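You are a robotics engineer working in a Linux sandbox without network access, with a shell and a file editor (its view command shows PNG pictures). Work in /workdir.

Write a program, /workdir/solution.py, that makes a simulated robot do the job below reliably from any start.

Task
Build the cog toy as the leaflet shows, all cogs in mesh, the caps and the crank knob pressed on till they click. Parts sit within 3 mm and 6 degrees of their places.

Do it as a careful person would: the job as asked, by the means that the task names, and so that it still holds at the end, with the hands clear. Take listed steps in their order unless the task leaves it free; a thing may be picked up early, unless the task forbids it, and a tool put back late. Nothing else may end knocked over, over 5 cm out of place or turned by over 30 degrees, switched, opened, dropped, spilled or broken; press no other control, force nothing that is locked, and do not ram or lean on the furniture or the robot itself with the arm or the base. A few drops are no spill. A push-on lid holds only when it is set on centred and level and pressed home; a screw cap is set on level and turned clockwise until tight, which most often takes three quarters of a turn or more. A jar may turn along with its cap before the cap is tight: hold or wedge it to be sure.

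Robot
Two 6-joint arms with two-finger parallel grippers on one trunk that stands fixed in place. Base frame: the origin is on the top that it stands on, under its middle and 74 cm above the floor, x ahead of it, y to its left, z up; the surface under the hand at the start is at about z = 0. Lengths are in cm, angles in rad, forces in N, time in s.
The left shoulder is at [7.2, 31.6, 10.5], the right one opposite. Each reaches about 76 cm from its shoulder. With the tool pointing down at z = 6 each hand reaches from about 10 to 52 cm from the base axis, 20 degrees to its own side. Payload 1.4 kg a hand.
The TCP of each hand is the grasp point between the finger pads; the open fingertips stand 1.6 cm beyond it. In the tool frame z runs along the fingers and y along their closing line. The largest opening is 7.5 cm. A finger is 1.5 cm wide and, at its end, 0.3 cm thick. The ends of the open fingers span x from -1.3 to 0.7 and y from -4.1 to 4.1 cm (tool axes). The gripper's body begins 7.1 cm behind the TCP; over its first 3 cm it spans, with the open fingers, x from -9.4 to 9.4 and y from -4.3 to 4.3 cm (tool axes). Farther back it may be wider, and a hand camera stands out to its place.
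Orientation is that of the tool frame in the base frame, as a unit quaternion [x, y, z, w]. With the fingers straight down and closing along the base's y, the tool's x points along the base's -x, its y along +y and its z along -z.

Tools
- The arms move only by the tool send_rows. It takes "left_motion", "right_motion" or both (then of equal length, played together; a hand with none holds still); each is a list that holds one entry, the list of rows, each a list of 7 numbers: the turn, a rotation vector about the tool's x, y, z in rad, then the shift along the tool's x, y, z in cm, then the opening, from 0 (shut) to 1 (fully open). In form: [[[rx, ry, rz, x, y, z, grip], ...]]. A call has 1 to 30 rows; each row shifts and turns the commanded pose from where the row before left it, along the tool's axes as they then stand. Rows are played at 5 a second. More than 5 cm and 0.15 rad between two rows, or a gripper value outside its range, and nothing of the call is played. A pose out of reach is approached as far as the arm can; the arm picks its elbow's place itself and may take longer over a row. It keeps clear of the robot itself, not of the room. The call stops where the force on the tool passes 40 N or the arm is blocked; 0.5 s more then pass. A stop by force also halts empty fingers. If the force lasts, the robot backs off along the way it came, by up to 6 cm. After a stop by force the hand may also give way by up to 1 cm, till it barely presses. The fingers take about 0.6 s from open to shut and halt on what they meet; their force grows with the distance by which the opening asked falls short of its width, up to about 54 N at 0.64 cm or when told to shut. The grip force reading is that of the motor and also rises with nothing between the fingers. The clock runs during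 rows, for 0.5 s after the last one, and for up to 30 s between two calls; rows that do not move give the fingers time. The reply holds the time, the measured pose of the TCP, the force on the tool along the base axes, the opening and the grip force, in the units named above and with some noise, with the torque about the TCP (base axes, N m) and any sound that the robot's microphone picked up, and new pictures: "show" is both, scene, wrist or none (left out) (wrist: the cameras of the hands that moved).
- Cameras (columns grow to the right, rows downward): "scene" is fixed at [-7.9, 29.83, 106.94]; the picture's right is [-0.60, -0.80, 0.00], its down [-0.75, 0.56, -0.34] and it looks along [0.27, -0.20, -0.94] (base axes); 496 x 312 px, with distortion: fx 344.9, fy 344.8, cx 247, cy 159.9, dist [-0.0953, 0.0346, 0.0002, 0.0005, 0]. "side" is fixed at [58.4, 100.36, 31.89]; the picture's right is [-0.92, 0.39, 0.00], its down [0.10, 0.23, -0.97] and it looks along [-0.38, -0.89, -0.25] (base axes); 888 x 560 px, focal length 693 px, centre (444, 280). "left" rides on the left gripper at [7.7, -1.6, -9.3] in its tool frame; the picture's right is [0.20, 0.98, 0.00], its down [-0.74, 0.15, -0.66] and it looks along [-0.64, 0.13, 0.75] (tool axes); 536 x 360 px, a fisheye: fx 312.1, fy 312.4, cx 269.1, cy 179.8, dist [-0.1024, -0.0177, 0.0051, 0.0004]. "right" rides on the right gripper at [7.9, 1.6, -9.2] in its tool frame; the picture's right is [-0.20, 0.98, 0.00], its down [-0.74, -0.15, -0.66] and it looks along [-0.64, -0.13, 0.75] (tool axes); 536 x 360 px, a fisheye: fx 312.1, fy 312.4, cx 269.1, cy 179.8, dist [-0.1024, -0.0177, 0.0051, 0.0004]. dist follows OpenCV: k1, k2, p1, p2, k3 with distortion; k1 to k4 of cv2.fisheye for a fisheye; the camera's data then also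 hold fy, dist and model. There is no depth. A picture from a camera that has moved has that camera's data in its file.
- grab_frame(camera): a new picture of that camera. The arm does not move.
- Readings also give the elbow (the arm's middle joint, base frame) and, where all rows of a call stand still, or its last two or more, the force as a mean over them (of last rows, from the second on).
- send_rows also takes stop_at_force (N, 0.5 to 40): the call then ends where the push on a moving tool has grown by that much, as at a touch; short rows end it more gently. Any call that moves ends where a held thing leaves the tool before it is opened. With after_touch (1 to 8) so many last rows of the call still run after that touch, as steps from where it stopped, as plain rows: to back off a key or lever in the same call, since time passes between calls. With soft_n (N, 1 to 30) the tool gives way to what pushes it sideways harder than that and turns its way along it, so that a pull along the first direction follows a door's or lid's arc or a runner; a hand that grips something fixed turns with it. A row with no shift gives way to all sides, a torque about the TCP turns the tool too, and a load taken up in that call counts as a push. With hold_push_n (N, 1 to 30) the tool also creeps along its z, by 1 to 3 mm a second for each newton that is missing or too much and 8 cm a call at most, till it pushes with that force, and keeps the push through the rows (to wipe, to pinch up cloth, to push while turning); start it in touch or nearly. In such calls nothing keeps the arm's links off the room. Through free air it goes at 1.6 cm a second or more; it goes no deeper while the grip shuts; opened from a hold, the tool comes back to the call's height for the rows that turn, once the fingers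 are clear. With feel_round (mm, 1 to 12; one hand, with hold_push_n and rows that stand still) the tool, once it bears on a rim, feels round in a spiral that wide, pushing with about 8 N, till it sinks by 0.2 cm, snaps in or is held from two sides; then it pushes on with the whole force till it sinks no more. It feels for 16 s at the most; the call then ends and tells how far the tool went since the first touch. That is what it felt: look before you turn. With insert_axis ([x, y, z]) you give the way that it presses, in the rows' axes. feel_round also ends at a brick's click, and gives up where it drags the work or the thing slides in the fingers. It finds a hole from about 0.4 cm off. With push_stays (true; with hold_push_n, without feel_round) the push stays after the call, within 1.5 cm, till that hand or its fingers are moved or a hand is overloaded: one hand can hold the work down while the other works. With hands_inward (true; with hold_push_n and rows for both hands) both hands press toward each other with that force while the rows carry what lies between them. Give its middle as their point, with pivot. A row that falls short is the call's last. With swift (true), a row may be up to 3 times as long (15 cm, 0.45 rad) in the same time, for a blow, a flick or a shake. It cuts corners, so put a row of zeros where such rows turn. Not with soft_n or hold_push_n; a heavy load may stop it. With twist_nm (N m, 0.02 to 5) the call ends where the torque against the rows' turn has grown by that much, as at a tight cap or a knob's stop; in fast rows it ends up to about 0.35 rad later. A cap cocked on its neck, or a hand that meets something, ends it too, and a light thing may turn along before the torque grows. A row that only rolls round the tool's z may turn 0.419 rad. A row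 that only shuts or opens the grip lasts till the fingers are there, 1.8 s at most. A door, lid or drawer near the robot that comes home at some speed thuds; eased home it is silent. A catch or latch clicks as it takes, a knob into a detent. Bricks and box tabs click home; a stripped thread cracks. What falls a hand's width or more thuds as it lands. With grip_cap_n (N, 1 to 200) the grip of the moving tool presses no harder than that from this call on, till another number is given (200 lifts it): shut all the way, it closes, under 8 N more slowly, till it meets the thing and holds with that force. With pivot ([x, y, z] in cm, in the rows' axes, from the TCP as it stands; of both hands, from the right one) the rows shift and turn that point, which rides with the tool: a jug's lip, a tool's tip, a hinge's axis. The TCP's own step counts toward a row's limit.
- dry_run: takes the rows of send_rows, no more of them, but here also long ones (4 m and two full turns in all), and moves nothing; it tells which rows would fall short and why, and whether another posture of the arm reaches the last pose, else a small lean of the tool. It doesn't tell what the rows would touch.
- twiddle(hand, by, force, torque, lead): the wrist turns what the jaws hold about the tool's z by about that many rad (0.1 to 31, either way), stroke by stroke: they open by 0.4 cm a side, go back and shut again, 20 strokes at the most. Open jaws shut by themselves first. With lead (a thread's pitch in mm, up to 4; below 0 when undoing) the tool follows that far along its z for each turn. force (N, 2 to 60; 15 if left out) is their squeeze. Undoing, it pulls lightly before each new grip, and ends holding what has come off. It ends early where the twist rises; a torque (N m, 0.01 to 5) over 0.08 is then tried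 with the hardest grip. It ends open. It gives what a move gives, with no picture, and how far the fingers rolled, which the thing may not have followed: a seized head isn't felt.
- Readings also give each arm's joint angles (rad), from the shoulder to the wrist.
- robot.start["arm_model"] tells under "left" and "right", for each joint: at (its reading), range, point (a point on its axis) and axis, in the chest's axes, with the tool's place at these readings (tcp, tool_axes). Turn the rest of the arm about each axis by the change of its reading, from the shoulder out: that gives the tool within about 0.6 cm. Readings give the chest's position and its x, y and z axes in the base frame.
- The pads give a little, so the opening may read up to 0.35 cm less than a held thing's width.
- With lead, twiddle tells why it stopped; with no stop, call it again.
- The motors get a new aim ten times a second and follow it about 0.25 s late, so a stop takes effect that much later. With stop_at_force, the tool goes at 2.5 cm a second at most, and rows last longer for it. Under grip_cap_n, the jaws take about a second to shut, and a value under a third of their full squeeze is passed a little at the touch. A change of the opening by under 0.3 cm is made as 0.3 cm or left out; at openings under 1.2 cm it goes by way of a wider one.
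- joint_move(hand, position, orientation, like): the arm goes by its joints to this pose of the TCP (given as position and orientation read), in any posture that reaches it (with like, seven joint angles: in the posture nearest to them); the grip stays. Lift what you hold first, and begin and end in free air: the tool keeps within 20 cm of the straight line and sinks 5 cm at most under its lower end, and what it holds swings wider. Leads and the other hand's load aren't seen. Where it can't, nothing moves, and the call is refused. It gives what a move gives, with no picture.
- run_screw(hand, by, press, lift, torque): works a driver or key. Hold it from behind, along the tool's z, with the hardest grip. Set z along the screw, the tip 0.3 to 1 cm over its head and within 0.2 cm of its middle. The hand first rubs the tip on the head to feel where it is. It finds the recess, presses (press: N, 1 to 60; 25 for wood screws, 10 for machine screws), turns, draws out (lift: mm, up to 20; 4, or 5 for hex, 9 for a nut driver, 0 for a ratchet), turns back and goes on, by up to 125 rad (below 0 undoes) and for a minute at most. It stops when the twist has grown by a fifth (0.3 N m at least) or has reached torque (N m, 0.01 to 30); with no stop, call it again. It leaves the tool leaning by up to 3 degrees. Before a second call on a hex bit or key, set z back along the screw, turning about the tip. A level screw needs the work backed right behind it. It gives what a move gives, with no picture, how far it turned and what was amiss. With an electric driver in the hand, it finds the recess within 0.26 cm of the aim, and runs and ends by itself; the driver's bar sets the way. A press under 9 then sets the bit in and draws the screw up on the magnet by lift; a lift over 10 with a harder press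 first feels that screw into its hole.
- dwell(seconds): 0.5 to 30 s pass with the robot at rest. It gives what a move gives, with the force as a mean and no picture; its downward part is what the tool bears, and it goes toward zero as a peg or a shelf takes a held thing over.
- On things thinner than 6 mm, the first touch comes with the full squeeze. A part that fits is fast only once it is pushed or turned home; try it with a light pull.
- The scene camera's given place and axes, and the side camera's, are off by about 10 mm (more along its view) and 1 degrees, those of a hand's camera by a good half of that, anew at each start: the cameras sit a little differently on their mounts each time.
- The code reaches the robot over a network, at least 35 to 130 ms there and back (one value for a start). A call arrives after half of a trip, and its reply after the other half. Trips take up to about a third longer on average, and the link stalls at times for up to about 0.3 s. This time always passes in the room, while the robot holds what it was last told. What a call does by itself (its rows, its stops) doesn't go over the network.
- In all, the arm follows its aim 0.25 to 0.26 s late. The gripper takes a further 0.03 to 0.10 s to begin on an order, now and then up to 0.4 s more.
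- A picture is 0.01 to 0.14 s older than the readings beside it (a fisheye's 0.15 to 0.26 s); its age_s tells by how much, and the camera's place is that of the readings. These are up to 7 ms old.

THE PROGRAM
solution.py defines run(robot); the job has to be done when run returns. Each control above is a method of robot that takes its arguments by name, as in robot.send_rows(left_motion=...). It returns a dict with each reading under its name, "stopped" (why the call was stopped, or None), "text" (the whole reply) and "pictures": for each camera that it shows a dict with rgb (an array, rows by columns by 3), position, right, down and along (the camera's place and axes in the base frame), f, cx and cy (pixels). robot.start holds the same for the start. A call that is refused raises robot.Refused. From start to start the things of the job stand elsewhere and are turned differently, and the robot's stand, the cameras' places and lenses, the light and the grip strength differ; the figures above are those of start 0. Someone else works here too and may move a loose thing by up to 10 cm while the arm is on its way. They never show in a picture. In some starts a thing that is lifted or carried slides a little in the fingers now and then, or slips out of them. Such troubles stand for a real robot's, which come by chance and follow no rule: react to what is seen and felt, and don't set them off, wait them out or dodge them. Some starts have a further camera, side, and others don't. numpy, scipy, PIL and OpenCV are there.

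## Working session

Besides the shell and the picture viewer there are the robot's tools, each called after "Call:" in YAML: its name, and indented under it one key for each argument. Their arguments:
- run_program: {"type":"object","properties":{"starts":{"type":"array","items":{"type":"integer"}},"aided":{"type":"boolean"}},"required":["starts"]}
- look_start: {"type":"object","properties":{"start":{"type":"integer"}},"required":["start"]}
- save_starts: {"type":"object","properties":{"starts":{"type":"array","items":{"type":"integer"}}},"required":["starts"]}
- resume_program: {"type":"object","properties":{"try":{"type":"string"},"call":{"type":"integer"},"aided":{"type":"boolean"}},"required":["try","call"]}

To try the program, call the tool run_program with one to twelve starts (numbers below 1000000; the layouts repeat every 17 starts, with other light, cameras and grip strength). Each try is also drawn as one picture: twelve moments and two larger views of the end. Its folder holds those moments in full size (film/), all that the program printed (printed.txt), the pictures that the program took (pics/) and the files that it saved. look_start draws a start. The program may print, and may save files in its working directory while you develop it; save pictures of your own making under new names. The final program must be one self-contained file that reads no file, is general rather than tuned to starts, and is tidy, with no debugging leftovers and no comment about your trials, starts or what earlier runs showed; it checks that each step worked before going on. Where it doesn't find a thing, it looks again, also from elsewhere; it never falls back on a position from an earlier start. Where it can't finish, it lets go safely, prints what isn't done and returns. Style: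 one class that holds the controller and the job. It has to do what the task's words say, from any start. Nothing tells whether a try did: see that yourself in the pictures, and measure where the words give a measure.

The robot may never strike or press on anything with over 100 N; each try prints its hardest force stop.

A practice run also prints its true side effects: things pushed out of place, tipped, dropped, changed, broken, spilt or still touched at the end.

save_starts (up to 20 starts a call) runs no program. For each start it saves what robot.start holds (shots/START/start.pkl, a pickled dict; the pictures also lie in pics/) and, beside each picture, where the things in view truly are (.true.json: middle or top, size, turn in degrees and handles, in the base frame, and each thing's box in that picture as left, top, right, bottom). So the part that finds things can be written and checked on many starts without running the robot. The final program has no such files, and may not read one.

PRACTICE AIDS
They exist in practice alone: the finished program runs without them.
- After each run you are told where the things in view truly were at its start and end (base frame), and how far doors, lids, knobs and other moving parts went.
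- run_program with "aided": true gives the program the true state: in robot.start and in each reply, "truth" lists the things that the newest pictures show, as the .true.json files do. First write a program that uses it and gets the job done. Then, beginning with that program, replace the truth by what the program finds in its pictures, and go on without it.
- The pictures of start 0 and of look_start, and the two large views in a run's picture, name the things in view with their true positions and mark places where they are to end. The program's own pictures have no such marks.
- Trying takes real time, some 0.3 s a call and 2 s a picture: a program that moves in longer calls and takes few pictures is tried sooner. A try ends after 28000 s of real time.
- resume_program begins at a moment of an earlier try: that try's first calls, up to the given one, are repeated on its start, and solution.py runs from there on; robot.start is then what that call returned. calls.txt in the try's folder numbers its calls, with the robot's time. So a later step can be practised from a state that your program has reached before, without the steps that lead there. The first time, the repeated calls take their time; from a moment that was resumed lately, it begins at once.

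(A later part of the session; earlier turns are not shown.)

```bash
cd /workdir; cat src/c_1look.py
```

```text
    # ------------------------------------------------------------ pictures

    def snapshot(self, hand):
        """A view from the hand's camera, with the hand at rest."""
        if hand.name not in (self.reply.get('pictures') or {}):
            self.play_rows(hand, still=1, show='wrist')
        picture = self.reply['pictures'][hand.name]
        axes = np.array([picture['right'], picture['down'], picture['along']], float).T
        camera = pose(picture['position'], Rotation.from_matrix(axes).as_rotvec())
        shot = Record(index=hand.index, foot=hand.foot, angles=hand.angles, play=hand.play,
                      torques=gravity_torques(hand.angles),
                      mount=inv(forward(hand.foot, hand.angles)) @ camera)
        if hand.mount is None:
            hand.mount = inv(hand.reading) @ camera
            hand.lens = {key: picture[key] for key in ('f', 'fy', 'cx', 'cy', 'dist')}
        return Record(hand=hand, shot=shot, lens=hand.lens, opening=hand.opening,
                      rgb=np.float32(picture['rgb']), camera=self.camera_of(shot))

    def develop(self, view):
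        """Masks the fingers and the picture's dark corners, and names the colours."""
        hand, (rows, columns) = view.hand, view.rgb.shape[:2]
        y, x = np.indices((rows, columns))
        rim = np.hypot(x - view.lens['cx'], y - view.lens['cy']) > .45 * columns
        hidden = np.uint8(rim & (view.rgb.max(2) < 20))
        pieces = [np.linspace(*finger[level:level + 2], 4).reshape(-1, 3)
                  for finger in finger_corners(view.opening) for level in range(3)]
        pieces += [np.array([(x, y + dy, z) for x, z in ((.9, -5.6), (-9, -5), (.9, -8))
                             for dy in (0, 1.5)]) for y in np.arange(-6, 5, 1.5)]
        for piece in pieces:
            outline = cv2.convexHull(np.int32(self.in_hand_pixels(hand, piece)))
            cv2.fillConvexPoly(hidden, outline, 1)
        hidden[[0, -1]] = hidden[:, [0, -1]] = 1
        view.clear = cv2.dilate(hidden, np.ones((7, 7), np.uint8)) == 0
        view.labels = classify(view.rgb, view.clear, hand.chroma)
        return view

    def look(self, hand):
        return self.develop(self.snapshot(hand))

    def find_fingertips(self, hand, views):
        """The open fingers are what stays dark while all else goes by."""
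        light = np.percentile([view.rgb.mean(2) for view in views], 70, axis=0).astype(np.float32)
        light = cv2.resize(light, None, fx=4, fy=4, interpolation=cv2.INTER_CUBIC)
        tips = []
        for finger in finger_corners(FULL_OPENING):
            tip, knee = self.in_hand_pixels(hand, finger[:2, :2].mean(1))
            corner = np.int32(4 * (tip - (55, 55))).clip(0)
            window = light[corner[1]:corner[1] + 520, corner[0]:corner[0] + 440]
            dark = np.uint8(window < np.percentile(window, (2, 70)).mean())
            _, pieces, stats, _ = cv2.connectedComponentsWithStats(dark)
            points = np.argwhere(pieces == 1 + stats[1:, cv2.CC_STAT_AREA].argmax())[:, ::-1]
            outward = points @ unit(tip - knee)
            tips.append((points[outward > outward.max() - 4].mean(0) + corner - 1.5) / 4
                        + .5 * unit(tip - knee))
        hand.tips = np.array(tips)

    def find_furniture(self, views):
        """The table is the rectangle round the largest patch of its colour. The leaflet's foot
        is a stretch of paper with table before it and at both ends."""
        def pattern(x, y):
            beside = np.abs(y) - LEAFLET.width / 2
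            return ((x > 0) & (x < 2) & (beside < 0), (x < 0) & (x > -2) & (beside < 0),
                    (np.abs(x) < 1.5) & (beside > 0) & (beside < 3))
        table = from_above(views, 0, 'table')
        patches = cv2.morphologyEx(np.uint8(table > .6), cv2.MORPH_OPEN, np.ones((5, 5), np.uint8))
        outline = max(cv2.findContours(patches, cv2.RETR_EXTERNAL, cv2.CHAIN_APPROX_SIMPLE)[0],
                      key=cv2.contourArea)
        self.table = cv2.boxPoints(cv2.minAreaRect(outline)) * 2 * CELL + MAP_CORNER
        self.log('table', self.table.round().tolist())  #dbg
        layers = [from_above(views, 0, 'white'), table, table / 2]
        score, frame = best_rectangle(layers, pattern, np.arange(-70, 71, 2) * DEG)
        self.log('leaflet', score, frame[:2, 3], heading(frame) / DEG)  #dbg
        if score > 1.6:
            self.leaflet = frame
        self.furniture = self.map_furniture()

    # ------------------------------------------------------------ the board

    def toy(self, without=None):
        """The board's solids with those of the parts on it, in the board's frame."""
        return self.models['board'] + [body for part in self.fitted_parts() if part is not without
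                                       for body in placed(self.models[part.kind], part.seat)]

    def carried(self, without=None):
        return [(self.models[hand.held.kind], hand.held.pose) for hand in self.hands
                if hand.held and hand.held is not without]

    def fit_slab(self, view, guess, covariance, widths):
        """Fits the board's outline to where the table ends."""
        toy, region = self.toy(), ~shows(view, 'table') * (1 - .5 * ~shows(view, 'wood'))
        return fit(view, toy[:1], guess, covariance, widths, (), region,
                   [(toy[1:], guess)] + self.carried())

    def fit_toy(self, view, guess, covariance, widths=(6, 3)):
        """Fits the board with all that is on it, starting from a guess and from its outline."""
        outline = self.fit_slab(view, guess, covariance, widths)
        fits = [fit(view, self.toy(), start, covariance, fine=(6, 4, 2.5, 1.5, 1.2), others=self.carried())
                for start in [guess] + ([outline.pose] if outline else [])]
        return max(filter(None, fits), key=lambda found: found.support, default=None)

    def find_board(self, views):
        """Finds the board anew and calibrates the arms on it, from rough to fine."""
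        def pattern(x, y):
            out = np.maximum(np.abs(x) - BOARD.length / 2, np.abs(y) - BOARD.width / 2)
            return out < 0, (out > 0) & (out < 3)
        colours = {'wood'} | {KINDS[part.kind].colour for part in self.fitted_parts()} - {'white', 'black'}
        layers = [from_above(views, 1.5, *colours), from_above(views, 1.5, 'table')]
        score, frame = best_rectangle(layers, pattern, np.arange(0, 180, 4) * DEG)
        if score < 1.05:
            raise RuntimeError('the board is not in sight')
        board, earlier = Record(pose=frame), self.sightings
        inner = apply(frame, np.c_[board_outline() * .8, np.full(len(board_outline()), BOARD.height)])
        cover = [lookup(shows(view, *colours), pixels_of(view, inner)).mean() for view in views]
        good = [views[i] for i in np.argsort(cover)[::-1] if cover[i] > .12]
        for widths, slack in (((45, 30, 20, 12, 8, 5, 3), 20), ((20, 12, 8, 5, 3), 8)):
            self.sightings = list(earlier)
            for view in good:
                noise = loose(slack / 10, slack / 200) + view_noise(view, board.pose, slack)
                found = self.fit_slab(view, board.pose, noise, widths)
                if found and found.support > .7 and found.count > 30:
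                    self.note(view, found, board, found.pose)
                    self.calibrate(2 * (slack > 10), views)
            self.calibrate(4, views)
        turns = [board.pose, board.pose @ about('z', np.pi)]
        fits = [[self.fit_toy(view, guess, view_noise(view, guess, 4)) for view in good] for guess in turns]
        better = np.argmax([sum(found.support for found in row if found) for row in fits])
        board.pose, self.sightings = turns[better], list(earlier)
        for view, found in zip(good, fits[better]):
            if found and found.support > .5 and found.count > 40:
                self.note(view, found, board, found.pose)
        if len(self.sightings) < len(earlier) + 2:
            raise RuntimeError('the board could not be measured')
        self.calibrate(4, views)
        self.board = board

    def fit_seated(self, view, part, board, lift=0.):
        """Fits a part at its seat on the board, free to turn and to sit somewhat higher."""
        spec = KINDS[part.kind]
        return fit(view, self.models[part.kind], board @ part.seat,
                   loose(.05, .1 * bool(spec.teeth), .03 + lift), (10, 6, 3),
                   region=shows(view, spec.colour), others=[(self.toy(part), board)] + self.carried())

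    def locate_board(self, view):
        """Where this view has the board, after reading how its cogs are turned. None if it is
        not where it was."""
        guess = self.board.pose
        noise = loose(.15, .01) + view_noise(view, guess, 2)
        found = self.fit_toy(view, guess, noise, (12, 6, 3))
        if not found:
            return None
        cogs = [part for part in self.fitted_parts() if KINDS[part.kind].teeth]
        for part in cogs:
            cog = self.fit_seated(view, part, found.pose)
            if cog and cog.support > .6 and cog.count > 40:
                turn = heading(inv(found.pose @ part.seat) @ cog.pose)
                self.log('   ', part.kind, 'turned', round(turn / DEG, 1), round(cog.support, 2), cog.count)  #dbg
                part.seat = part.seat @ about('z', turn) @ self.best_twin(view, part, cog.pose)
        if cogs:
            found = fit(view, self.toy(), found.pose, noise, others=self.carried()) or found
        self.log('  board', round(found.support, 2), found.count, gap(found.pose, guess), np.sqrt(np.diag(found.spread))[:3])  #dbg
        if found.support < .55:
            return None
        if norm(gap(found.pose, guess) * (1, 1, 0, 0, 0, 12)) > .7:
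            self.board = Record(pose=pose(found.pose[:3, 3] * (1, 1, 0), heading(found.pose) * UP))
        self.note(view, found, self.board, found.pose)
        seen = inv(view.camera) @ found.pose
        self.calibrate(1, [view])
        return view.camera @ seen

    # ------------------------------------------------------------ the loose parts

    def fitted_parts(self):
        return [part for part in self.parts if part.seat is not None]

    def loose_parts(self):
        return [part for part in self.parts if part.seat is None
                and all(part is not hand.held for hand in self.hands)]

    def forget(self, part):
        self.parts = [other for other in self.parts if other is not part]
        self.last_seen[part.kind] = middle_of(part.kind, part.pose) * (1, 1, 0)

    def fit_part(self, view, kind, guess, odd, shift=.6):
        """Fits a part that rests flat or, if it is odd, anyhow above the table."""
        turn = .15 * bool(KINDS[kind].teeth) if abs(guess[2, 2]) > .9 else .4
        noise = loose(shift, turn, .7 * odd, .25 * odd) + view_noise(view, guess, 1.5)
        scale = view.lens['f'] / norm(gap(guess, view.camera)[:3])
        coarse = [width for width in (14, 10, 7) if width < .8 * scale] + [5, 3]
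        found = fit(view, self.models[kind], guess, noise, coarse, region=shows(view, KINDS[kind].colour),
                    others=[(self.toy(), self.board.pose)] + self.carried())
        if not found or odd and lowest_of(kind, found.pose) < -.4:
            return None
        found.odd = odd
        return found

    def blobs(self, view, kind, anywhere):
        """The rays toward patches of a part's colour and size; unless it may be anywhere, only
        toward those that have the bare table round them."""
        spec, eye = KINDS[kind], view.camera[:3, 3]
        patch = cv2.morphologyEx(np.uint8(shows(view, spec.colour)), cv2.MORPH_OPEN,
                                 cv2.getStructuringElement(cv2.MORPH_CROSS, (3, 3)))
        taken = [middle_of(kind, self.board.pose @ part.seat) for part in self.fitted_parts()
                 if part.kind == kind]
        taken += [middle_of(kind, hand.held.pose) for hand in self.hands
                  if hand.held and hand.held.kind == kind]
        for outline in cv2.findContours(patch, cv2.RETR_EXTERNAL, cv2.CHAIN_APPROX_NONE)[0]:
            hull = cv2.convexHull(outline)
            size = cv2.moments(hull)
            if size['m00'] < 25:
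                continue
            centre = np.array([size['m10'], size['m01']]) / size['m00']
            rays = unproject(view.lens, hull[:, 0]) @ view.camera[:3, :3].T
            if rays[:, 2].max() > -.25:
                continue
            ray = unit(np.r_[cv2.minEnclosingCircle(np.float32(-100 * rays[:, :2] / rays[:, 2:]))[0], -100])
            if any(norm(np.cross(spot - eye, ray)) < spec.radius + .6 for spot in taken):
                continue
            spot = eye + ray * (.8 - eye[2]) / ray[2]
            thick = DISC if spec.teeth else min(spec.height, 2.5)
            area = size['m00'] * (norm(spot - eye) / view.lens['f']) ** 2
            expected = np.pi * spec.radius ** 2 * -ray[2] + 2 * spec.radius * thick * norm(ray[:2])
            filled = shows(view, spec.colour)[cv2.fillConvexPoly(0 * patch, hull, 1) > 0].mean()
            around = outline[:, 0] + 5 * unit(outline[:, 0] - centre)
            alone = (lookup(view.clear, around).mean() > .85
                     and lookup(shows(view, 'table'), around).mean() > .6)
            if (.35 < area / expected < 2.6 and filled > (.8 if kind == 'knob' else .45)
                    and height_at(self.furniture, spot) < .5 and (alone or anywhere)):
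                yield ray

    def identify(self, view, kind, ray, anywhere):
        """How a part rests along this ray: the best fit of the ways it could, the likelier first."""
        spec, eye = KINDS[kind], view.camera[:3, 3]
        flat, lying = [(0, 0)], [(yaw, np.pi / 2) for yaw in np.arange(8) * np.pi / 4]
        usual, other = (lying, flat) if kind == 'knob' else (flat, [] if spec.teeth else lying)
        rounds = [(usual, 0, False, 0)]
        if anywhere:
            spots = eye + np.outer((np.arange(.5, 8, .5) - eye[2]) / ray[2], ray)
            tops = height_at(self.heights(), spots)
            levels = np.unique(tops[(tops > 1) & (spots[:, 2] > tops) & (spots[:, 2] < tops + 2)])
            leaning = [(yaw, lean) for yaw in np.arange(6) * np.pi / 3 for lean in (.4, .8)]
            rounds += [(other, 0, False, .02)] + [(usual + other, level, False, .05) for level in levels]
            rounds += [(usual + other + leaning * bool(spec.teeth), level, True, .15)
                       for level in (0, *levels)]
        best = Record(score=0, support=0)
        for ways, level, odd, doubt in rounds:
            if best.score > .85 - doubt:
                break
            for yaw, lean in ways:
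                for phase in np.arange(3) * 2 * np.pi / 3 / spec.teeth if spec.teeth else [0]:
                    guess = resting(kind, level * UP, yaw, lean) @ about('z', phase)
                    middle = apply(guess, drum(self.models[kind][0])).mean(0)
                    spot = eye + ray * (middle[2] - eye[2]) / ray[2] - middle
                    found = self.fit_part(view, kind, pose(spot * (1, 1, 0)) @ guess, odd)
                    if found and found.share > (.4 if anywhere else .7):
                        found.score = found.support - doubt
                        best = max(best, found, key=lambda each: each.score)
        return best if best.support > .68 else None

    def votes(self, view, part, frames):
        """What a view says for each of a part's look-alike poses: where the red cog has its pin,
        how the yellow one's pinion is turned, at which end a cap or the knob is hollow."""
        kind, spec = part.kind, KINDS[part.kind]
        toward = apply(inv(frames[0]), view.camera[None, :3, 3])[0] - spec.height / 2 * UP
        if kind == 'red cog':
            pins = apply(frames, np.c_[circle(.12, 5) + (PIN.offset, 0), np.full(5, DISC + .5)])
            pixels = pixels_of(view, pins)
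            pale = -lookup(tones(view.rgb)[..., 0], pixels).mean(1)
            things = [(self.toy(part), self.board.pose)] + self.carried(part)
            clear = (lookup(view.clear, pixels) & in_sight(
                pins.reshape(-1, 3), view.camera[:3, 3], things).reshape(-1, 5)).all(1)
            if clear.sum() < 6 or unit(toward)[2] < .5:
                return 0
            return clear * (4 * (pale - np.median(pale[clear])) - .8).clip(-.3, 1) * (15 / norm(toward)) ** 2
        if kind == 'yellow cog':
            fits = [fit(view, self.models[kind][1:2], frame, loose(.01, .005), fine=(1.5,))
                    for frame in frames[:7]]
            return np.tile([found.support if found else 0 for found in fits], 2)
        if kind not in PRESSED:
            return np.zeros(len(frames)) if spec.teeth else frames[:, 2, 2]
        end, facing = spec.height * (toward[2] > 0), abs(unit(toward)[2]) - .25
        rings = [pixels_of(view, apply(frames[0], np.c_[circle(radius, 12), np.full(12, end)]))
                 for radius in (.12, .68)]
        if facing < 0 or not lookup(view.clear, rings[0]).all():
            return 0
        centre, rim = (np.median(lookup(view.rgb[..., 0], ring)) for ring in rings)
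        hollow = np.clip((.78 - centre / (rim + 1)) * 5, -1, 1) * facing * 10 / norm(toward)
        return hollow * np.array((-1, 1) if end else (1, -1))

    def best_twin(self, view, part, frame):
        """The turn from a part's pose to the look-alike that has most votes after this view."""
        part.votes = part.votes + self.votes(view, part, frame @ twins(part.kind))
        best = part.votes.argmax()
        part.votes = np.roll(part.votes, -best)
        return twins(part.kind)[best]

    def take_sighting(self, view, part, found):
        frame = nearest_twin(part.kind, found.pose, part.pose)
        part.pose, part.odd = frame @ self.best_twin(view, part, frame), found.odd
        part.looks += found.support
        if part.mark and found.pose[2, 2] > .99:
            self.note(view, found, part.mark, nearest_twin(part.kind, found.pose, part.mark.pose))

    def register(self, view, lost=None):
        """Updates the list of loose parts from a view; one kind may be looked for anywhere."""
        for part in self.loose_parts():
            middle = middle_of(part.kind, part.pose)
            pixels = pixels_of(view, middle + np.c_[circle(.5, 8), np.zeros(8)])
            if lookup(shows(view, 'table'), pixels).all() and norm(middle - view.camera[:3, 3]) < 35:
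                self.log('  gone', part.kind, middle)  #dbg
                self.forget(part)
        for kind in KINDS:
            if not needed(kind, len(self.fitted_parts())):
                continue
            for ray in self.blobs(view, kind, kind == lost):
                found = self.identify(view, kind, ray, kind == lost)
                if found:
                    part = self.part_at(kind, found)
                    part.mark = None if kind == lost else part.mark
                    self.take_sighting(view, part, found)

    def drop_doubles(self):
        """Of two loose parts at one place, the less often seen is a mistake."""
        kept = []
        for part in sorted(self.loose_parts(), key=lambda part: -part.looks):
            if any(norm(middle_of(part.kind, part.pose) - middle_of(other.kind, other.pose))
                   < max(1.5, KINDS[other.kind].radius, KINDS[part.kind].radius) for other in kept):
                self.log('  double', part.kind, part.pose[:3, 3], part.looks)  #dbg
                self.parts = [other for other in self.parts if other is not part]
            else:
                kept.append(part)

    def part_at(self, kind, found):
        """The loose part that a fit is of: a known one, or a new one."""
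        middle = middle_of(kind, found.pose)
        for part in self.loose_parts():
            if part.kind == kind and norm(middle_of(kind, part.pose) - middle) < 1.9:
                return part
        level = pose(middle * (1, 1, 0), heading(found.pose) * UP)
        part = Record(kind=kind, pose=found.pose, odd=found.odd, looks=0., votes=np.zeros(len(twins(kind))),
                      mark=Record(pose=level), seat=None, in_hand=None, gripped=None, taken=None,
                      balked=False)
        self.parts.append(part)
        self.log('  new', kind, middle, posture(found.pose), round(found.support, 2), found.odd)  #dbg
        return part

    def sweep(self, hand):
        """Views that show the hand's half of the table."""
        views, hand.grip = [], 1.
        for stance in SURVEY:
            with suppress(RuntimeError):
                self.travel(hand, self.stance(hand, *stance), not views, still=2, show='wrist')
                views.append(self.snapshot(hand))
        self.park(hand)
        return views

    def survey(self):
        """Looks over the whole table with both hands, calibrates and lists the things."""
        views, self.parts, self.sightings, self.board = [], [], [], None
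        for hand in self.hands:
            own = self.sweep(hand)
            self.find_fingertips(hand, own)
            hand.chroma = table_chroma(own)
            views += own
        self.calibrate(3, views)
        for view in views:
            self.develop(view)
        self.find_board(views)
        self.find_furniture(views)
        for view in views:
            self.register(view)
        self.calibrate(3, views)
        for part in self.parts:
            if part.pose[2, 2] > .99:
                part.pose = nearest_twin(part.kind, part.mark.pose, part.pose)
        self.drop_doubles()
        self.log('survey', [(p.kind, posture(p.pose), middle_of(p.kind, p.pose)[:2].round(1).tolist(), round(float(p.looks), 1)) for p in self.parts])  #dbg
        return views  #dbg

    def get_bearings(self):
        """Surveys the table, and once more if the views disagree, as when a thing moved meanwhile."""
        try:
            self.survey()
            if sum(max(0, self.count_loose(kind) - needed(kind)) for kind in KINDS) < 2:
                return
        except RuntimeError as trouble:
            print(f'Looking again, because {trouble}.')
        self.survey()

    def views_of(self, spot, count):
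        """Views of a spot from several sides, taken as they are asked for."""
        yaw, tilt, back = (each.ravel() for each in np.meshgrid(
            np.arange(12) * np.pi / 6, np.array([0, 15, 30, 45]) * DEG, (10, 14, 19)))
        tools = pose(spot) @ about('z', yaw) @ about('y', np.pi - tilt) @ pose(np.outer(back, (.35, 0, -1)))
        hands = [hand for hand in self.hands if hand.held] or self.hands
        costs = np.array([self.effort(hand, tools, -1.5, self.heights(), FULL_OPENING, hand.held)
                          for hand in hands]) + (tilt / (25 * DEG)) ** 2 + np.abs(back - 14) / 8
        for _ in range(count):
            which, best = np.unravel_index(costs.argmin(), costs.shape)
            if not np.isfinite(costs.min()):
                return
            costs += 6 * (np.abs(wrap(yaw - yaw[best])) < 1.2)
            costs[1 - which:2 - which] += 1
            hand = hands[which]
            hand.grip = 0. if hand.held else 1.
            self.park(self.hands[1 - hand.index])
            try:
                self.travel(hand, tools[best], still=3, show='wrist')
            except RuntimeError:
                continue
            yield self.look(hand)
```

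```bash
cd /workdir; cat src/c_2job.py
```

```text
    # ------------------------------------------------------------ planning

    @staticmethod
    def grasps(part, skew, lean, aside):
        """Tool poses that would take a part where it rests, with the hand so far turned from
        square, leaning sideways and standing aside."""
        spec, frame, count, shifts = KINDS[part.kind], part.pose, 24, [0]
        tips, lowest = spec.tips, .12 + (spec.radius + .2) * abs(np.sin(lean))
        if posture(frame) == 'lying':
            axis = frame[:3, 2]
            across = unit(np.cross(UP, axis))
            frame = pose(middle_of(part.kind, frame) - spec.radius * UP)
            frame[:3, :3] = np.c_[axis, across, np.cross(axis, across)]
            count, tips = 2, 0
            shifts = np.unique(np.array([-1, 0, 1]) * max(0, spec.height / 2 - .85) * (abs(skew) < 1))
        elif posture(frame) == 'inverted':
            frame, tips = frame @ flipped(part.kind), 0
        elif part.kind == 'yellow cog':
            count = PINION.teeth
        yaw, tilt, shift = (each.ravel() for each in np.meshgrid(
            np.arange(count) * 2 * np.pi / count + skew, TILTS, shifts))
        turn = about('z', yaw) @ about('x', lean) @ about('y', np.pi - tilt)
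        height = max(tips, lowest) - apply(turn, FINGER[0] * (1, 0, 1) - PAD)[..., 2].min(-1)
        return frame @ pose(np.c_[shift, 0 * shift, height]) @ turn @ pose((0, aside, 0) - PAD)

    def effort(self, hand, tools, rise, ground, opening, load=None):
        """How awkward it is to move between these poses and so far above them; infinite where
        it can't be done. A hand that already holds a part makes do with smaller margins."""
        least, tight = (1 * DEG, -.4) if hand.held else (3 * DEG, -.1)
        cost = np.full(len(tools), np.inf)
        which = np.flatnonzero(self.leeway(hand, self.angles_for(hand, tools, rounds=0)) > -4 * DEG)
        if len(which):
            low, high = (self.angles_for(hand, raised(tools[which], z), rounds=1) for z in sorted((0, rise)))
            leeway = np.minimum(self.leeway(hand, low), self.leeway(hand, high))
            which, low, high, leeway = (each[leeway > least] for each in (which, low, high, leeway))
        if len(which):
            ends = np.array([low, high])
            room = self.room(hand, ends, ground, opening, load).min(0) + np.abs(tools[which, 2, 1])
            wide, body = self.room(hand, low, ground, opening + 1.5, load), body_room(hand, ends, opening).min(0)
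            joints = (2 * np.exp(-leeway / (4 * DEG)) + low[:, 4] ** 2 + .1 * low[:, 5] ** 2
                      + 4 * np.exp((28 - ends[..., 2].min(0) / DEG) / 6))
            cost[which] = np.where((room > tight) & (body > -1), joints + .5 * (wide < -.1)
                                   + 2 * (room < -.1) + 1.5 * (1.8 - body).clip(0), np.inf)
            for failed in hand.tried:
                apart = np.square(gap(tools[which], failed).reshape(-1, 2, 3)).sum(2)
                cost[which] += np.exp(-apart[:, 0] / 11) * (.5 + 4 * np.exp(-16 * apart[:, 1]))
        return cost

    @staticmethod
    def lift_for(part, ground):
        """How far a part has to go straight up to be free."""
        return max(HOVER, height_at(ground, part.pose[:3, 3]) + 1 - part.pose[2, 3])

    def holds(self, part, ground):
        """The ways to take a part, the best first, for each hand that can. Where the hand can not
        get squarely over it, the fingers draw it in as they shut; one that lies may also be
        taken by its ends."""
        for hand in self.hands:
            if hand.held is part:
                return [Record(hand=hand, takes=inv(part.in_hand)[None], cost=np.zeros(1),
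                               width=hand.opening, openings=[hand.opening])]
        spec, lying = KINDS[part.kind], posture(part.pose) == 'lying'
        spare = (FULL_OPENING - spec.width - .9) / 2
        # Skew, lean and shift aside, and what each costs.
        plain = [(0, 0, 0, 0), (0, 0, spare, 6), (0, 0, -spare, 6)]
        if not spec.teeth:
            plain += [(0, lean, 0, 3 if lying else 8) for lean in (-.26, .26)]
        families = [(spec.width, plain + [(skew, 0, 0, 3) for skew in (-.35, .35) if lying])]
        if lying and spec.height > spec.width:
            families += [(spec.height, [(np.pi / 2 + skew, 0, 0, 15 * abs(skew)) for skew in (0, -.2, .2)])]
        options = []
        for (width, variants), hand in product(families, self.hands):
            variants = np.array(variants)
            takes = np.array([self.grasps(part, *variant[:3]) for variant in variants])
            openings = np.minimum(FULL_OPENING, width + 1.6 + 2 * np.abs(variants[:, 2]))
            levelled = raised(takes, max(0, -lowest_of(part.kind, part.pose)))
            cost = (slant(takes) / (30 * DEG)) ** 2 + variants[:, 3:] + [
                self.effort(hand, tools, self.lift_for(part, ground), ground, opening)
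                for tools, opening in zip(levelled, openings)]
            which = np.argsort(cost.min(0))[:np.isfinite(cost).any(0).sum()]
            chosen = cost.argmin(0)[which]
            if len(which):
                options.append(Record(hand=hand, takes=inv(part.pose) @ takes[chosen, which],
                                      cost=cost[chosen, which], width=width, openings=openings[chosen]))
        return options

    def plans(self, part, goals, rise, ground, on_board):
        """For each group of goals, the least awkward way for one hand to bring a part there."""
        best = [Record(cost=np.inf) for _ in goals]
        count = 6000 // goals[..., 0, 0].size + 8 if posture(part.pose) == 'upright' else None
        for option in self.holds(part, ground):
            holds = option.takes[:count]
            if option.hand.held is not part:
                holds = inv(clamped(part.kind, inv(holds)))
            tools = (goals[:, :, None] @ holds).reshape(-1, 4, 4)
            cost = self.effort(option.hand, tools, rise, ground, option.width + 1)
            cost += (slant(tools) / ((16 if on_board else 60) * DEG)) ** 2
            cost[on_board & (slant(tools) > STEEPEST)] = np.inf
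            cost = cost.reshape(*goals.shape[:2], -1) + option.cost[:count]
            cost += 12 * np.abs(wrap(slant(goals), np.pi / 2))[..., None]
            for group, table in enumerate(cost):
                goal, hold = np.unravel_index(table.argmin(), table.shape)
                if table.min() < best[group].cost:
                    best[group] = Record(cost=table.min(), hand=option.hand, take=option.takes[hold],
                                         width=option.width, opening=option.openings[hold],
                                         goal=goals[group, goal], on_board=on_board)
        return best

    def seats(self, step):
        """The poses on the board at which a step's part may end, a cog's in mesh with its mate."""
        spot, teeth = AXLES[step.axle] * (1, 1, 0), KINDS[step.kind].teeth
        fitted = {part.kind: part.seat for part in self.fitted_parts()}
        yaws = np.arange(24) * np.pi / 12
        if step.kind == 'knob':
            spot = apply(fitted['red cog'], np.array([[PIN.offset, 0, 0]]))[0] * (1, 1, 0)
        if step.kind in MATES:
            mate, count = MATES[step.kind]
            line = np.arctan2(*(spot - fitted[mate][:3, 3])[1::-1])
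            turned = count * (line - heading(fitted[mate])) - np.pi
            yaws = line + np.pi + (turned + 2 * np.pi * np.arange(teeth)) / teeth
        return pose(spot + step.height * UP, np.outer(yaws, UP))

    @staticmethod
    def span(step):
        """The height of the peg's top over the part's seat, and the height where it is let go."""
        top = PIN.height if step.kind == 'knob' else AXLES[step.axle, 2] - step.height
        return top, max(0., top - KINDS[step.kind].height - .8) if 'spacer' in step.kind else 0.

    def plan_fitting(self, part, step, ground):
        top, end = self.span(step)
        goals = raised(self.board.pose @ self.seats(step), end)
        return self.plans(part, goals[None], top + 1.6 - end, ground, True)[0]

    def free_spots(self, part, ground):
        """Bare spots on the table, spread out, the roomy ones and those between the arms first."""
        room = cv2.distanceTransform(np.uint8(ground < .3), cv2.DIST_L2, 5) * CELL
        spots = np.dstack([*np.mgrid[9:48:1.5, -48:49:1.5], np.zeros((26, 65))]).reshape(-1, 3)
        spare = height_at(room, spots) - max(KINDS[part.kind].radius, KINDS[part.kind].height / 2)
        reach = np.array([norm(spots - hand.foot, axis=1) for hand in self.hands])
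        score = np.minimum(spare, 8) - .4 * (reach.max(0) - 38).clip(0, 12)
        score[(spare < 1.5) | (reach.min(0) < 16) | (reach.min(0) > 46)] = -np.inf
        chosen = []
        while len(chosen) < 20 and np.isfinite(score.max()):
            chosen.append(spots[score.argmax()])
            score[norm(spots - chosen[-1], axis=1) < 8] = -np.inf
        return np.array(chosen).reshape(-1, 3)

    @staticmethod
    def rests(part, spots, how, leaning=True):
        """Poses over each spot from which a part would come to rest in this posture."""
        spec, stage = KINDS[part.kind], POSTURES.index(how)
        tipping = np.arctan2(spec.radius, spec.height / 2)
        leans = np.array([0, .33, .44] if leaning else [0]) * (np.pi / 2 - tipping if stage else tipping)
        lean, yaw = (each.ravel() for each in np.meshgrid(leans, np.arange(12) * np.pi / 6))
        return resting(part.kind, spots[:, None], yaw, lean + stage * np.pi / 2)

    def route(self, part, step):
        """The next move for a part: onto the board, or to a spot from which it gets on better."""
        ground, held = self.heights(without=part), any(hand.held for hand in self.hands)
        now = POSTURES.index(part.taken if held else posture(part.pose))
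        ready = (held or not now) and not part.balked
        best = self.plan_fitting(part, step, ground) if ready else Record(cost=np.inf)
        spots = self.free_spots(part, ground)
        if best.cost < RELAY + 1 or not len(spots):
            return best
        for stage in range(3) if held else range(max(now - 1, 0), now + 1):
            if best.cost < RELAY + 40 * stage:
                break
            goals = self.rests(part, spots, POSTURES[stage], held or part.odd or stage != now)
            if stage and stage == now:
                goals = goals[:6].reshape(-1, goals.shape[1] // 4, 4, 4)
            for plan in sorted(self.plans(part, goals, HOVER, ground, False), key=lambda plan: plan.cost):
                plan.cost += RELAY + 40 * stage
                if plan.cost >= best.cost:
                    break
                spot = middle_of(part.kind, plan.goal) * (1, 1, 0)
                there = Record(**{**vars(part), 'odd': False, 'pose': resting(
                    part.kind, spot, heading(plan.goal), stage * np.pi / 2)})
                if stage:
                    onward = self.plans(there, self.rests(there, spot[None], POSTURES[stage - 1]),
                                        HOVER, ground, False)[0]
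                else:
                    onward = self.plan_fitting(there, step, ground)
                plan.cost += min(onward.cost, 20 + norm(spot - self.board.pose[:3, 3]) / 4)
                best = plan if plan.cost < best.cost else best
        return best

    def choose(self, step):
        """The part for a step and its next move."""
        parts = [part for part in self.loose_parts() if part.kind == step.kind]
        doubts = [3 / (1 + part.looks) ** 2 - 3 * (part.in_hand is not None) for part in parts]
        direct = [self.plan_fitting(part, step, self.heights(without=part)).cost
                  if posture(part.pose) == 'upright' else np.inf for part in parts]
        far = [norm(part.pose[:3, 3] - self.board.pose[:3, 3]) / 20 for part in parts]
        for index in np.argsort(np.minimum(direct, 6 + np.array(far)) + doubts):
            plan = self.route(parts[index], step)
            if np.isfinite(plan.cost):
                return parts[index], plan
        self.forget(parts[index])
        raise RuntimeError(f'no hand can take the {step.kind}')

    # ------------------------------------------------------------ handling

    def measure_loose(self, view, part):
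        """Measures a part from close by; tells whether it is about where it was thought to be."""
        before = part.pose
        found = self.fit_part(view, part.kind, before, part.odd, .4)
        self.log('  hover', found and (round(found.support, 2), found.count, gap(found.pose, before), np.sqrt(np.diag(found.spread))[:3]), part.votes[:2])  #dbg
        if not found or found.support < .6:
            self.forget(part)
            self.register(view, part.kind)
            return False
        if norm(gap(found.pose, before)[:2]) > .8:
            part.mark = None
        self.take_sighting(view, part, found)
        seen = inv(view.camera) @ part.pose
        self.calibrate(1, [view])
        part.pose = view.camera @ seen
        return norm(gap(part.pose, before) * (1, 1, 1, 6, 6, 6)) < 1.5

    def pick(self, part, plan):
        """Takes a part, unless the look from above it calls for another plan."""
        hand, lift = plan.hand, self.lift_for(part, self.heights(without=part))
        self.park(self.hands[1 - hand.index])
        hand.grip = plan.opening / FULL_OPENING
        self.travel(hand, raised(part.pose @ plan.take, lift), below=lift, still=3, show='wrist')
        if not self.measure_loose(self.look(hand), part):
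            return
        self.close_in(hand, part.pose @ plan.take, (.9, .1), .2)
        self.set_grip(hand, 0)
        self.log('  gripped', hand.opening)  #dbg
        if not -.5 < hand.opening - plan.width < .35:
            self.set_grip(hand, plan.opening)
            self.forget(part)
            raise RuntimeError(f'the fingers missed the {part.kind}')
        part.in_hand = part.gripped = clamped(part.kind, inv(self.tool(hand)) @ part.pose)
        hand.held, part.taken, part.mark = part, posture(part.pose), None
        self.glide(hand, raised(self.tool(hand), lift))

    def measure_held(self, view, part):
        """Measures how a part sits in the fingers. That it has slid or turned there is believed
        only if this fits clearly better."""
        spec, tool = KINDS[part.kind], self.tool(view.hand)
        axes, centre = np.kron(np.eye(2), tool[:3, :3]), pose(spec.height / 2 * UP)
        steady = np.array([.15, .07, .1, .012, .015 + .05 * part.odd, .05 * bool(spec.teeth)])
        slid = [moved(part.pose @ centre, axes @ (x, 0, z, 0, turn, 0)) @ inv(centre)
                for x, z in ((0, 0), (.35, 0), (-.35, 0), (0, .35), (0, .7), (0, -.35))
                for turn in (0, .25, -.25)]
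        starts = [(tool @ part.gripped, 0, ()), (part.pose, 0, ()), (part.pose, 0, (6, 3)),
                  (part.pose, 3, (20, 12, 6, 3))] + [(frame, 1, ()) for frame in slid]
        best, region = Record(score=.45, pose=part.pose), shows(view, spec.colour)
        for frame, slack, coarse in starts:
            spread = steady + np.array([.1, 0, .1, 0, .05, 0]) * slack
            found = fit(view, self.models[part.kind], frame, axes * spread ** 2 @ axes.T, coarse,
                        (4, 2.5, 1.5, 1.2), region)
            if found:
                change = gap(found.pose @ centre, tool @ part.gripped @ centre) * (1, 1, 1, 2, 2, 1)
                found.score = found.support - (.08 + 3 / found.count) * bool(slack) - .06 * norm(change)
                found.slack = slack  #dbg
                best = found if found.score > best.score else best
        self.log('  held', round(best.score, 2), getattr(best, 'slack', None), getattr(best, 'count', 0), gap(best.pose, part.pose) @ axes)  #dbg
        part.pose, part.in_hand = best.pose, inv(tool) @ best.pose
        return best  #dbg

    def let_go(self, hand, rise, **options):
        hand.held = None
        self.set_grip(hand, hand.opening + 1.1)
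        try:
            self.glide(hand, raised(self.tool(hand), rise), **options)
        except RuntimeError:
            self.back_off()

    def put_down(self, part, plan):
        """Sets a held part on the table, if the picture shows the spot still free."""
        hand = plan.hand
        self.travel(hand, raised(plan.goal, HOVER) @ plan.take, below=HOVER, still=3, show='wrist')
        view = self.look(hand)
        self.measure_held(view, part)
        self.register(view)
        ground, goal = self.heights(), plan.goal @ inv(part.in_hand)
        if not np.isfinite(self.effort(hand, goal[None], HOVER, ground, hand.opening + 1, part)[0]):
            raise RuntimeError(f'there is no room to put the {part.kind} down')
        self.close_in(hand, goal, (.7,), 1)
        self.sink(hand, self.tool(hand)[2, 3] - goal[2, 3] + .2)
        lean = np.round(slant(-plan.goal) / (np.pi / 2)) * np.pi / 2
        part.pose = resting(part.kind, middle_of(part.kind, part.pose) * (1, 1, 0), heading(part.pose), lean)
        part.odd = part.balked = False
        self.let_go(hand, HOVER)

    def line_up(self, part, step, hand, height, twist):
        """Looks at the held part and the board together, and brings it right over its peg."""
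        view = self.look(hand)
        self.measure_held(view, part)
        board = self.locate_board(view)
        if board is None:
            self.find_board(list(self.views_of(self.board.pose[:3, 3], 3)))
            raise RuntimeError('the board was not where it had been')
        seats = board @ self.seats(step)
        seat = seats[(seats[:, :3, 0] @ part.pose[:3, 0]).argmax()]
        if step.kind in MATES:
            seat = seat @ about('z', twist * 2 * np.pi / KINDS[step.kind].teeth)
        else:
            seat = seat @ about('z', wrap(heading(part.pose) - heading(seat)))
        goal = seat @ inv(part.in_hand)
        end = self.span(step)[1]
        if not np.isfinite(self.effort(hand, raised(goal, end)[None], height - end, self.heights(),
                                       hand.opening + 1)[0]):
            raise RuntimeError(f'the {step.kind} can not be put on as it is held')
        self.close_in(hand, goal, (height + .6, height + .3), .09)
        return seat

    def press_home(self, part, hand, seat, top):
        """Presses a cap or the knob on till it clicks; tells whether it did."""
        def on_peg():
            return part.pose[2, 3] < seat[2, 3] + top - .35
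        clicks = self.clicks
        self.sink(hand, part.pose[2, 3] - seat[2, 3] + .1)
        if not on_peg():
            self.feel(hand)
            self.log('  felt', gap(part.pose, seat)[:3])  #dbg
        return self.clicks > clicks or on_peg() and self.press(hand)

    def slide_on(self, part, step, hand, seat, top):
        """Slides a spacer or a cog down its axle; tells whether it got there."""
        def above():
            return part.pose[2, 3] - seat[2, 3]
        if self.sink(hand, above() - top + 1.1) > .65:
            self.feel(hand)
            self.log('  felt', gap(part.pose, seat)[:3])  #dbg
            if above() > top - .6:
                return False
        if step.kind in MATES and above() > .7 and self.sink(hand, above() - .3) > .55:
            return False
        end = self.span(step)[1]
        if above() > end:
            self.sink(hand, above() - end + .1)
        return above() < end + .55

    def bring_home(self, part, step, hand, seat):
        """Takes a part down its peg; tells whether it got there. One that slips from the fingers
        on the way may well have."""
        clicks, top = self.clicks, self.span(step)[0]
        try:
            if step.kind in PRESSED:
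                return self.press_home(part, hand, seat, top)
            return self.slide_on(part, step, hand, seat, top)
        except RuntimeError:
            if hand.held or step.kind in PRESSED and self.clicks == clicks:
                raise
            self.parts.append(part)
            return True

    def put_on(self, part, step, plan):
        """Puts a held part on its peg; a click or a picture tells that it sits at its place."""
        hand, top = plan.hand, self.span(step)[0]
        hover = raised(plan.goal, top + 1 - self.span(step)[1]) @ plan.take
        self.travel(hand, raised(hover, .6), below=top + 1.6 - self.span(step)[1], still=1)
        for twist in (0, 0, .25, -.25, .5):
            self.glide(hand, hover, still=2, show='wrist')
            seat = self.line_up(part, step, hand, top, twist)
            hover = raised(seat, top + 1) @ inv(part.in_hand)
            if self.bring_home(part, step, hand, seat):
                break
            self.glide(hand, raised(self.tool(hand), hover[2, 3] + .6 - self.tool(hand)[2, 3]))
        else:
            part.balked = True
            raise RuntimeError(f'the {step.kind} does not go on')
        part.seat = self.seats(step)[0]
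        part.seat = part.seat @ about('z', heading(part.pose) - heading(self.board.pose @ part.seat))
        rise = hover[2, 3] + .6 - self.tool(hand)[2, 3]
        if step.kind in PRESSED:
            self.let_go(hand, rise)
            return
        self.let_go(hand, rise, still=3, show='wrist')
        if not self.sits(self.look(hand), part) and not any(
                self.sits(view, part) for view in self.views_of((self.board.pose @ part.seat)[:3, 3], 3)):
            part.pose, part.seat = self.board.pose @ part.seat, None
            self.forget(part)
            raise RuntimeError(f'the {step.kind} does not sit at its place')

    def sits(self, view, part):
        board = self.locate_board(view)
        found = board is not None and self.fit_seated(view, part, board, .3)
        self.log('  check', found and (round(found.support, 2), found.count, gap(found.pose, board @ part.seat)))  #dbg
        return bool(found) and found.support > .45 and norm(gap(found.pose, board @ part.seat)[:3]) < .3

    # ------------------------------------------------------------ the job

    def count_loose(self, kind):
        return sum(part.kind == kind for part in self.loose_parts())

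    def search(self, step):
        """Looks for a part of a step's kind where one was last seen and, if no other is known,
        over the whole table."""
        def found(view):
            self.register(view, step.kind)
            return self.count_loose(step.kind) > known
        known, spot = self.count_loose(step.kind), self.last_seen.pop(step.kind, None)
        if spot is not None and any(found(view) for view in self.views_of(spot, 3)) or known:
            return
        for hand in sorted(self.hands, key=lambda hand: -self.tool(hand)[1, 3] * hand.side):
            self.park(self.hands[1 - hand.index])
            if sum(found(self.develop(view)) for view in self.sweep(hand)):
                return
        if not any(found(view) for view in self.views_of(self.board.pose[:3, 3], 4)):
            raise RuntimeError(f'no {step.kind} is in sight')

    def back_off(self):
        """After a trouble, takes a hand that is down among the things straight up."""
        for hand in self.hands:
            ground = self.heights()
            for _ in range(3):
                if self.room(hand, hand.angles, ground, hand.opening, hand.held) > 1:
                    break
                try:
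                    self.glide(hand, raised(self.tool(hand), 2))
                except RuntimeError:
                    break

    def advance(self, step):
        """Makes one move toward the end of a step."""
        held = next((hand.held for hand in self.hands if hand.held), None)
        wanted = needed(step.kind, len(self.fitted_parts()))
        if not held and self.count_loose(step.kind) < (wanted if step.kind in self.last_seen else 1):
            self.log('== search', step.kind)  #dbg
            self.search(step)
            return
        part, plan = (held, self.route(held, step)) if held else self.choose(step)
        self.log('==', step.kind, step.axle, 'held' if held else 'free', part and (part.pose[:3, 3], posture(part.pose), round(plan.cost, 1)), *((plan.hand.name, 'board' if plan.on_board else plan.goal[:3, 3], 'open', round(float(plan.opening), 1), 'lean', round(float((part.pose @ plan.take)[2, 1]), 2), 'tilts', round(float(slant(part.pose @ plan.take) / DEG)), round(float(slant(plan.goal @ plan.take) / DEG))) if plan and np.isfinite(plan.cost) else ()))  #dbg
        if not np.isfinite(plan.cost):
            raise RuntimeError(f'there is nowhere to put the {step.kind}')
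        plan.hand.tried.append((plan.goal if held else part.pose) @ plan.take)
        if not held:
            self.pick(part, plan)
        elif plan.on_board:
            self.put_on(part, step, plan)
        else:
            self.put_down(part, plan)
        plan.hand.tried.pop()

    def build(self):
        """Works through the leaflet's steps."""
        while len(self.fitted_parts()) < len(STEPS):
            done, began, troubles = len(self.fitted_parts()), self.reply['time'], []
            for hand in self.hands:
                hand.tried = []
            for _ in range(60):
                self.robot.checkpoint(self)  #dbg
                try:
                    self.advance(STEPS[done])
                except (RuntimeError, self.robot.Refused) as trouble:
                    self.log('TROUBLE', trouble)  #dbg
                    troubles.append(str(trouble))
                    self.back_off()
                if len(self.fitted_parts()) > done or self.reply['time'] > began + PATIENCE:
                    break
            if len(self.fitted_parts()) == done:
                raise RuntimeError(troubles[-1] if troubles else 'no move helped')

    def set_aside(self, hand):
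        """Sets down what a hand holds: on a bare spot or, failing that, right where it is."""
        part, ground = hand.held, self.heights()
        spots = self.free_spots(part, ground)
        goals = np.concatenate([self.rests(part, spots, how) for how in POSTURES]).reshape(1, -1, 4, 4)
        for _ in range(5):
            plan = hand.held and self.plans(part, goals, HOVER, ground, False)[0]
            if plan and np.isfinite(plan.cost):
                hand.tried.append(plan.goal @ plan.take)
                with suppress(RuntimeError):
                    self.put_down(part, plan)
        if hand.held:
            self.sink(hand, self.room(hand, hand.angles, ground, hand.opening, part))
            self.let_go(hand, HOVER)

    def finish(self):
        """Leaves both hands empty and out of the way."""
        for hand in sorted(self.hands, key=lambda hand: not hand.held):
            try:
                if hand.held:
                    self.set_aside(hand)
                self.park(hand)
            except (RuntimeError, self.robot.Refused) as trouble:
                print(f'The {hand.name} hand stays where it is, because {trouble}.')

    def run(self):
        try:
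            if not self.board:  #dbg
                self.get_bearings()  #dbg
            self.build()
        except (RuntimeError, self.robot.Refused) as trouble:
            missing = [f'{step.kind} at axle {step.axle + 1}' for step in STEPS[len(self.fitted_parts()):]]
            print(f'Stopped because {trouble}. Not put on: {", ".join(missing)}.')
        else:
            print('The cog toy is built.')
        self.finish()
```

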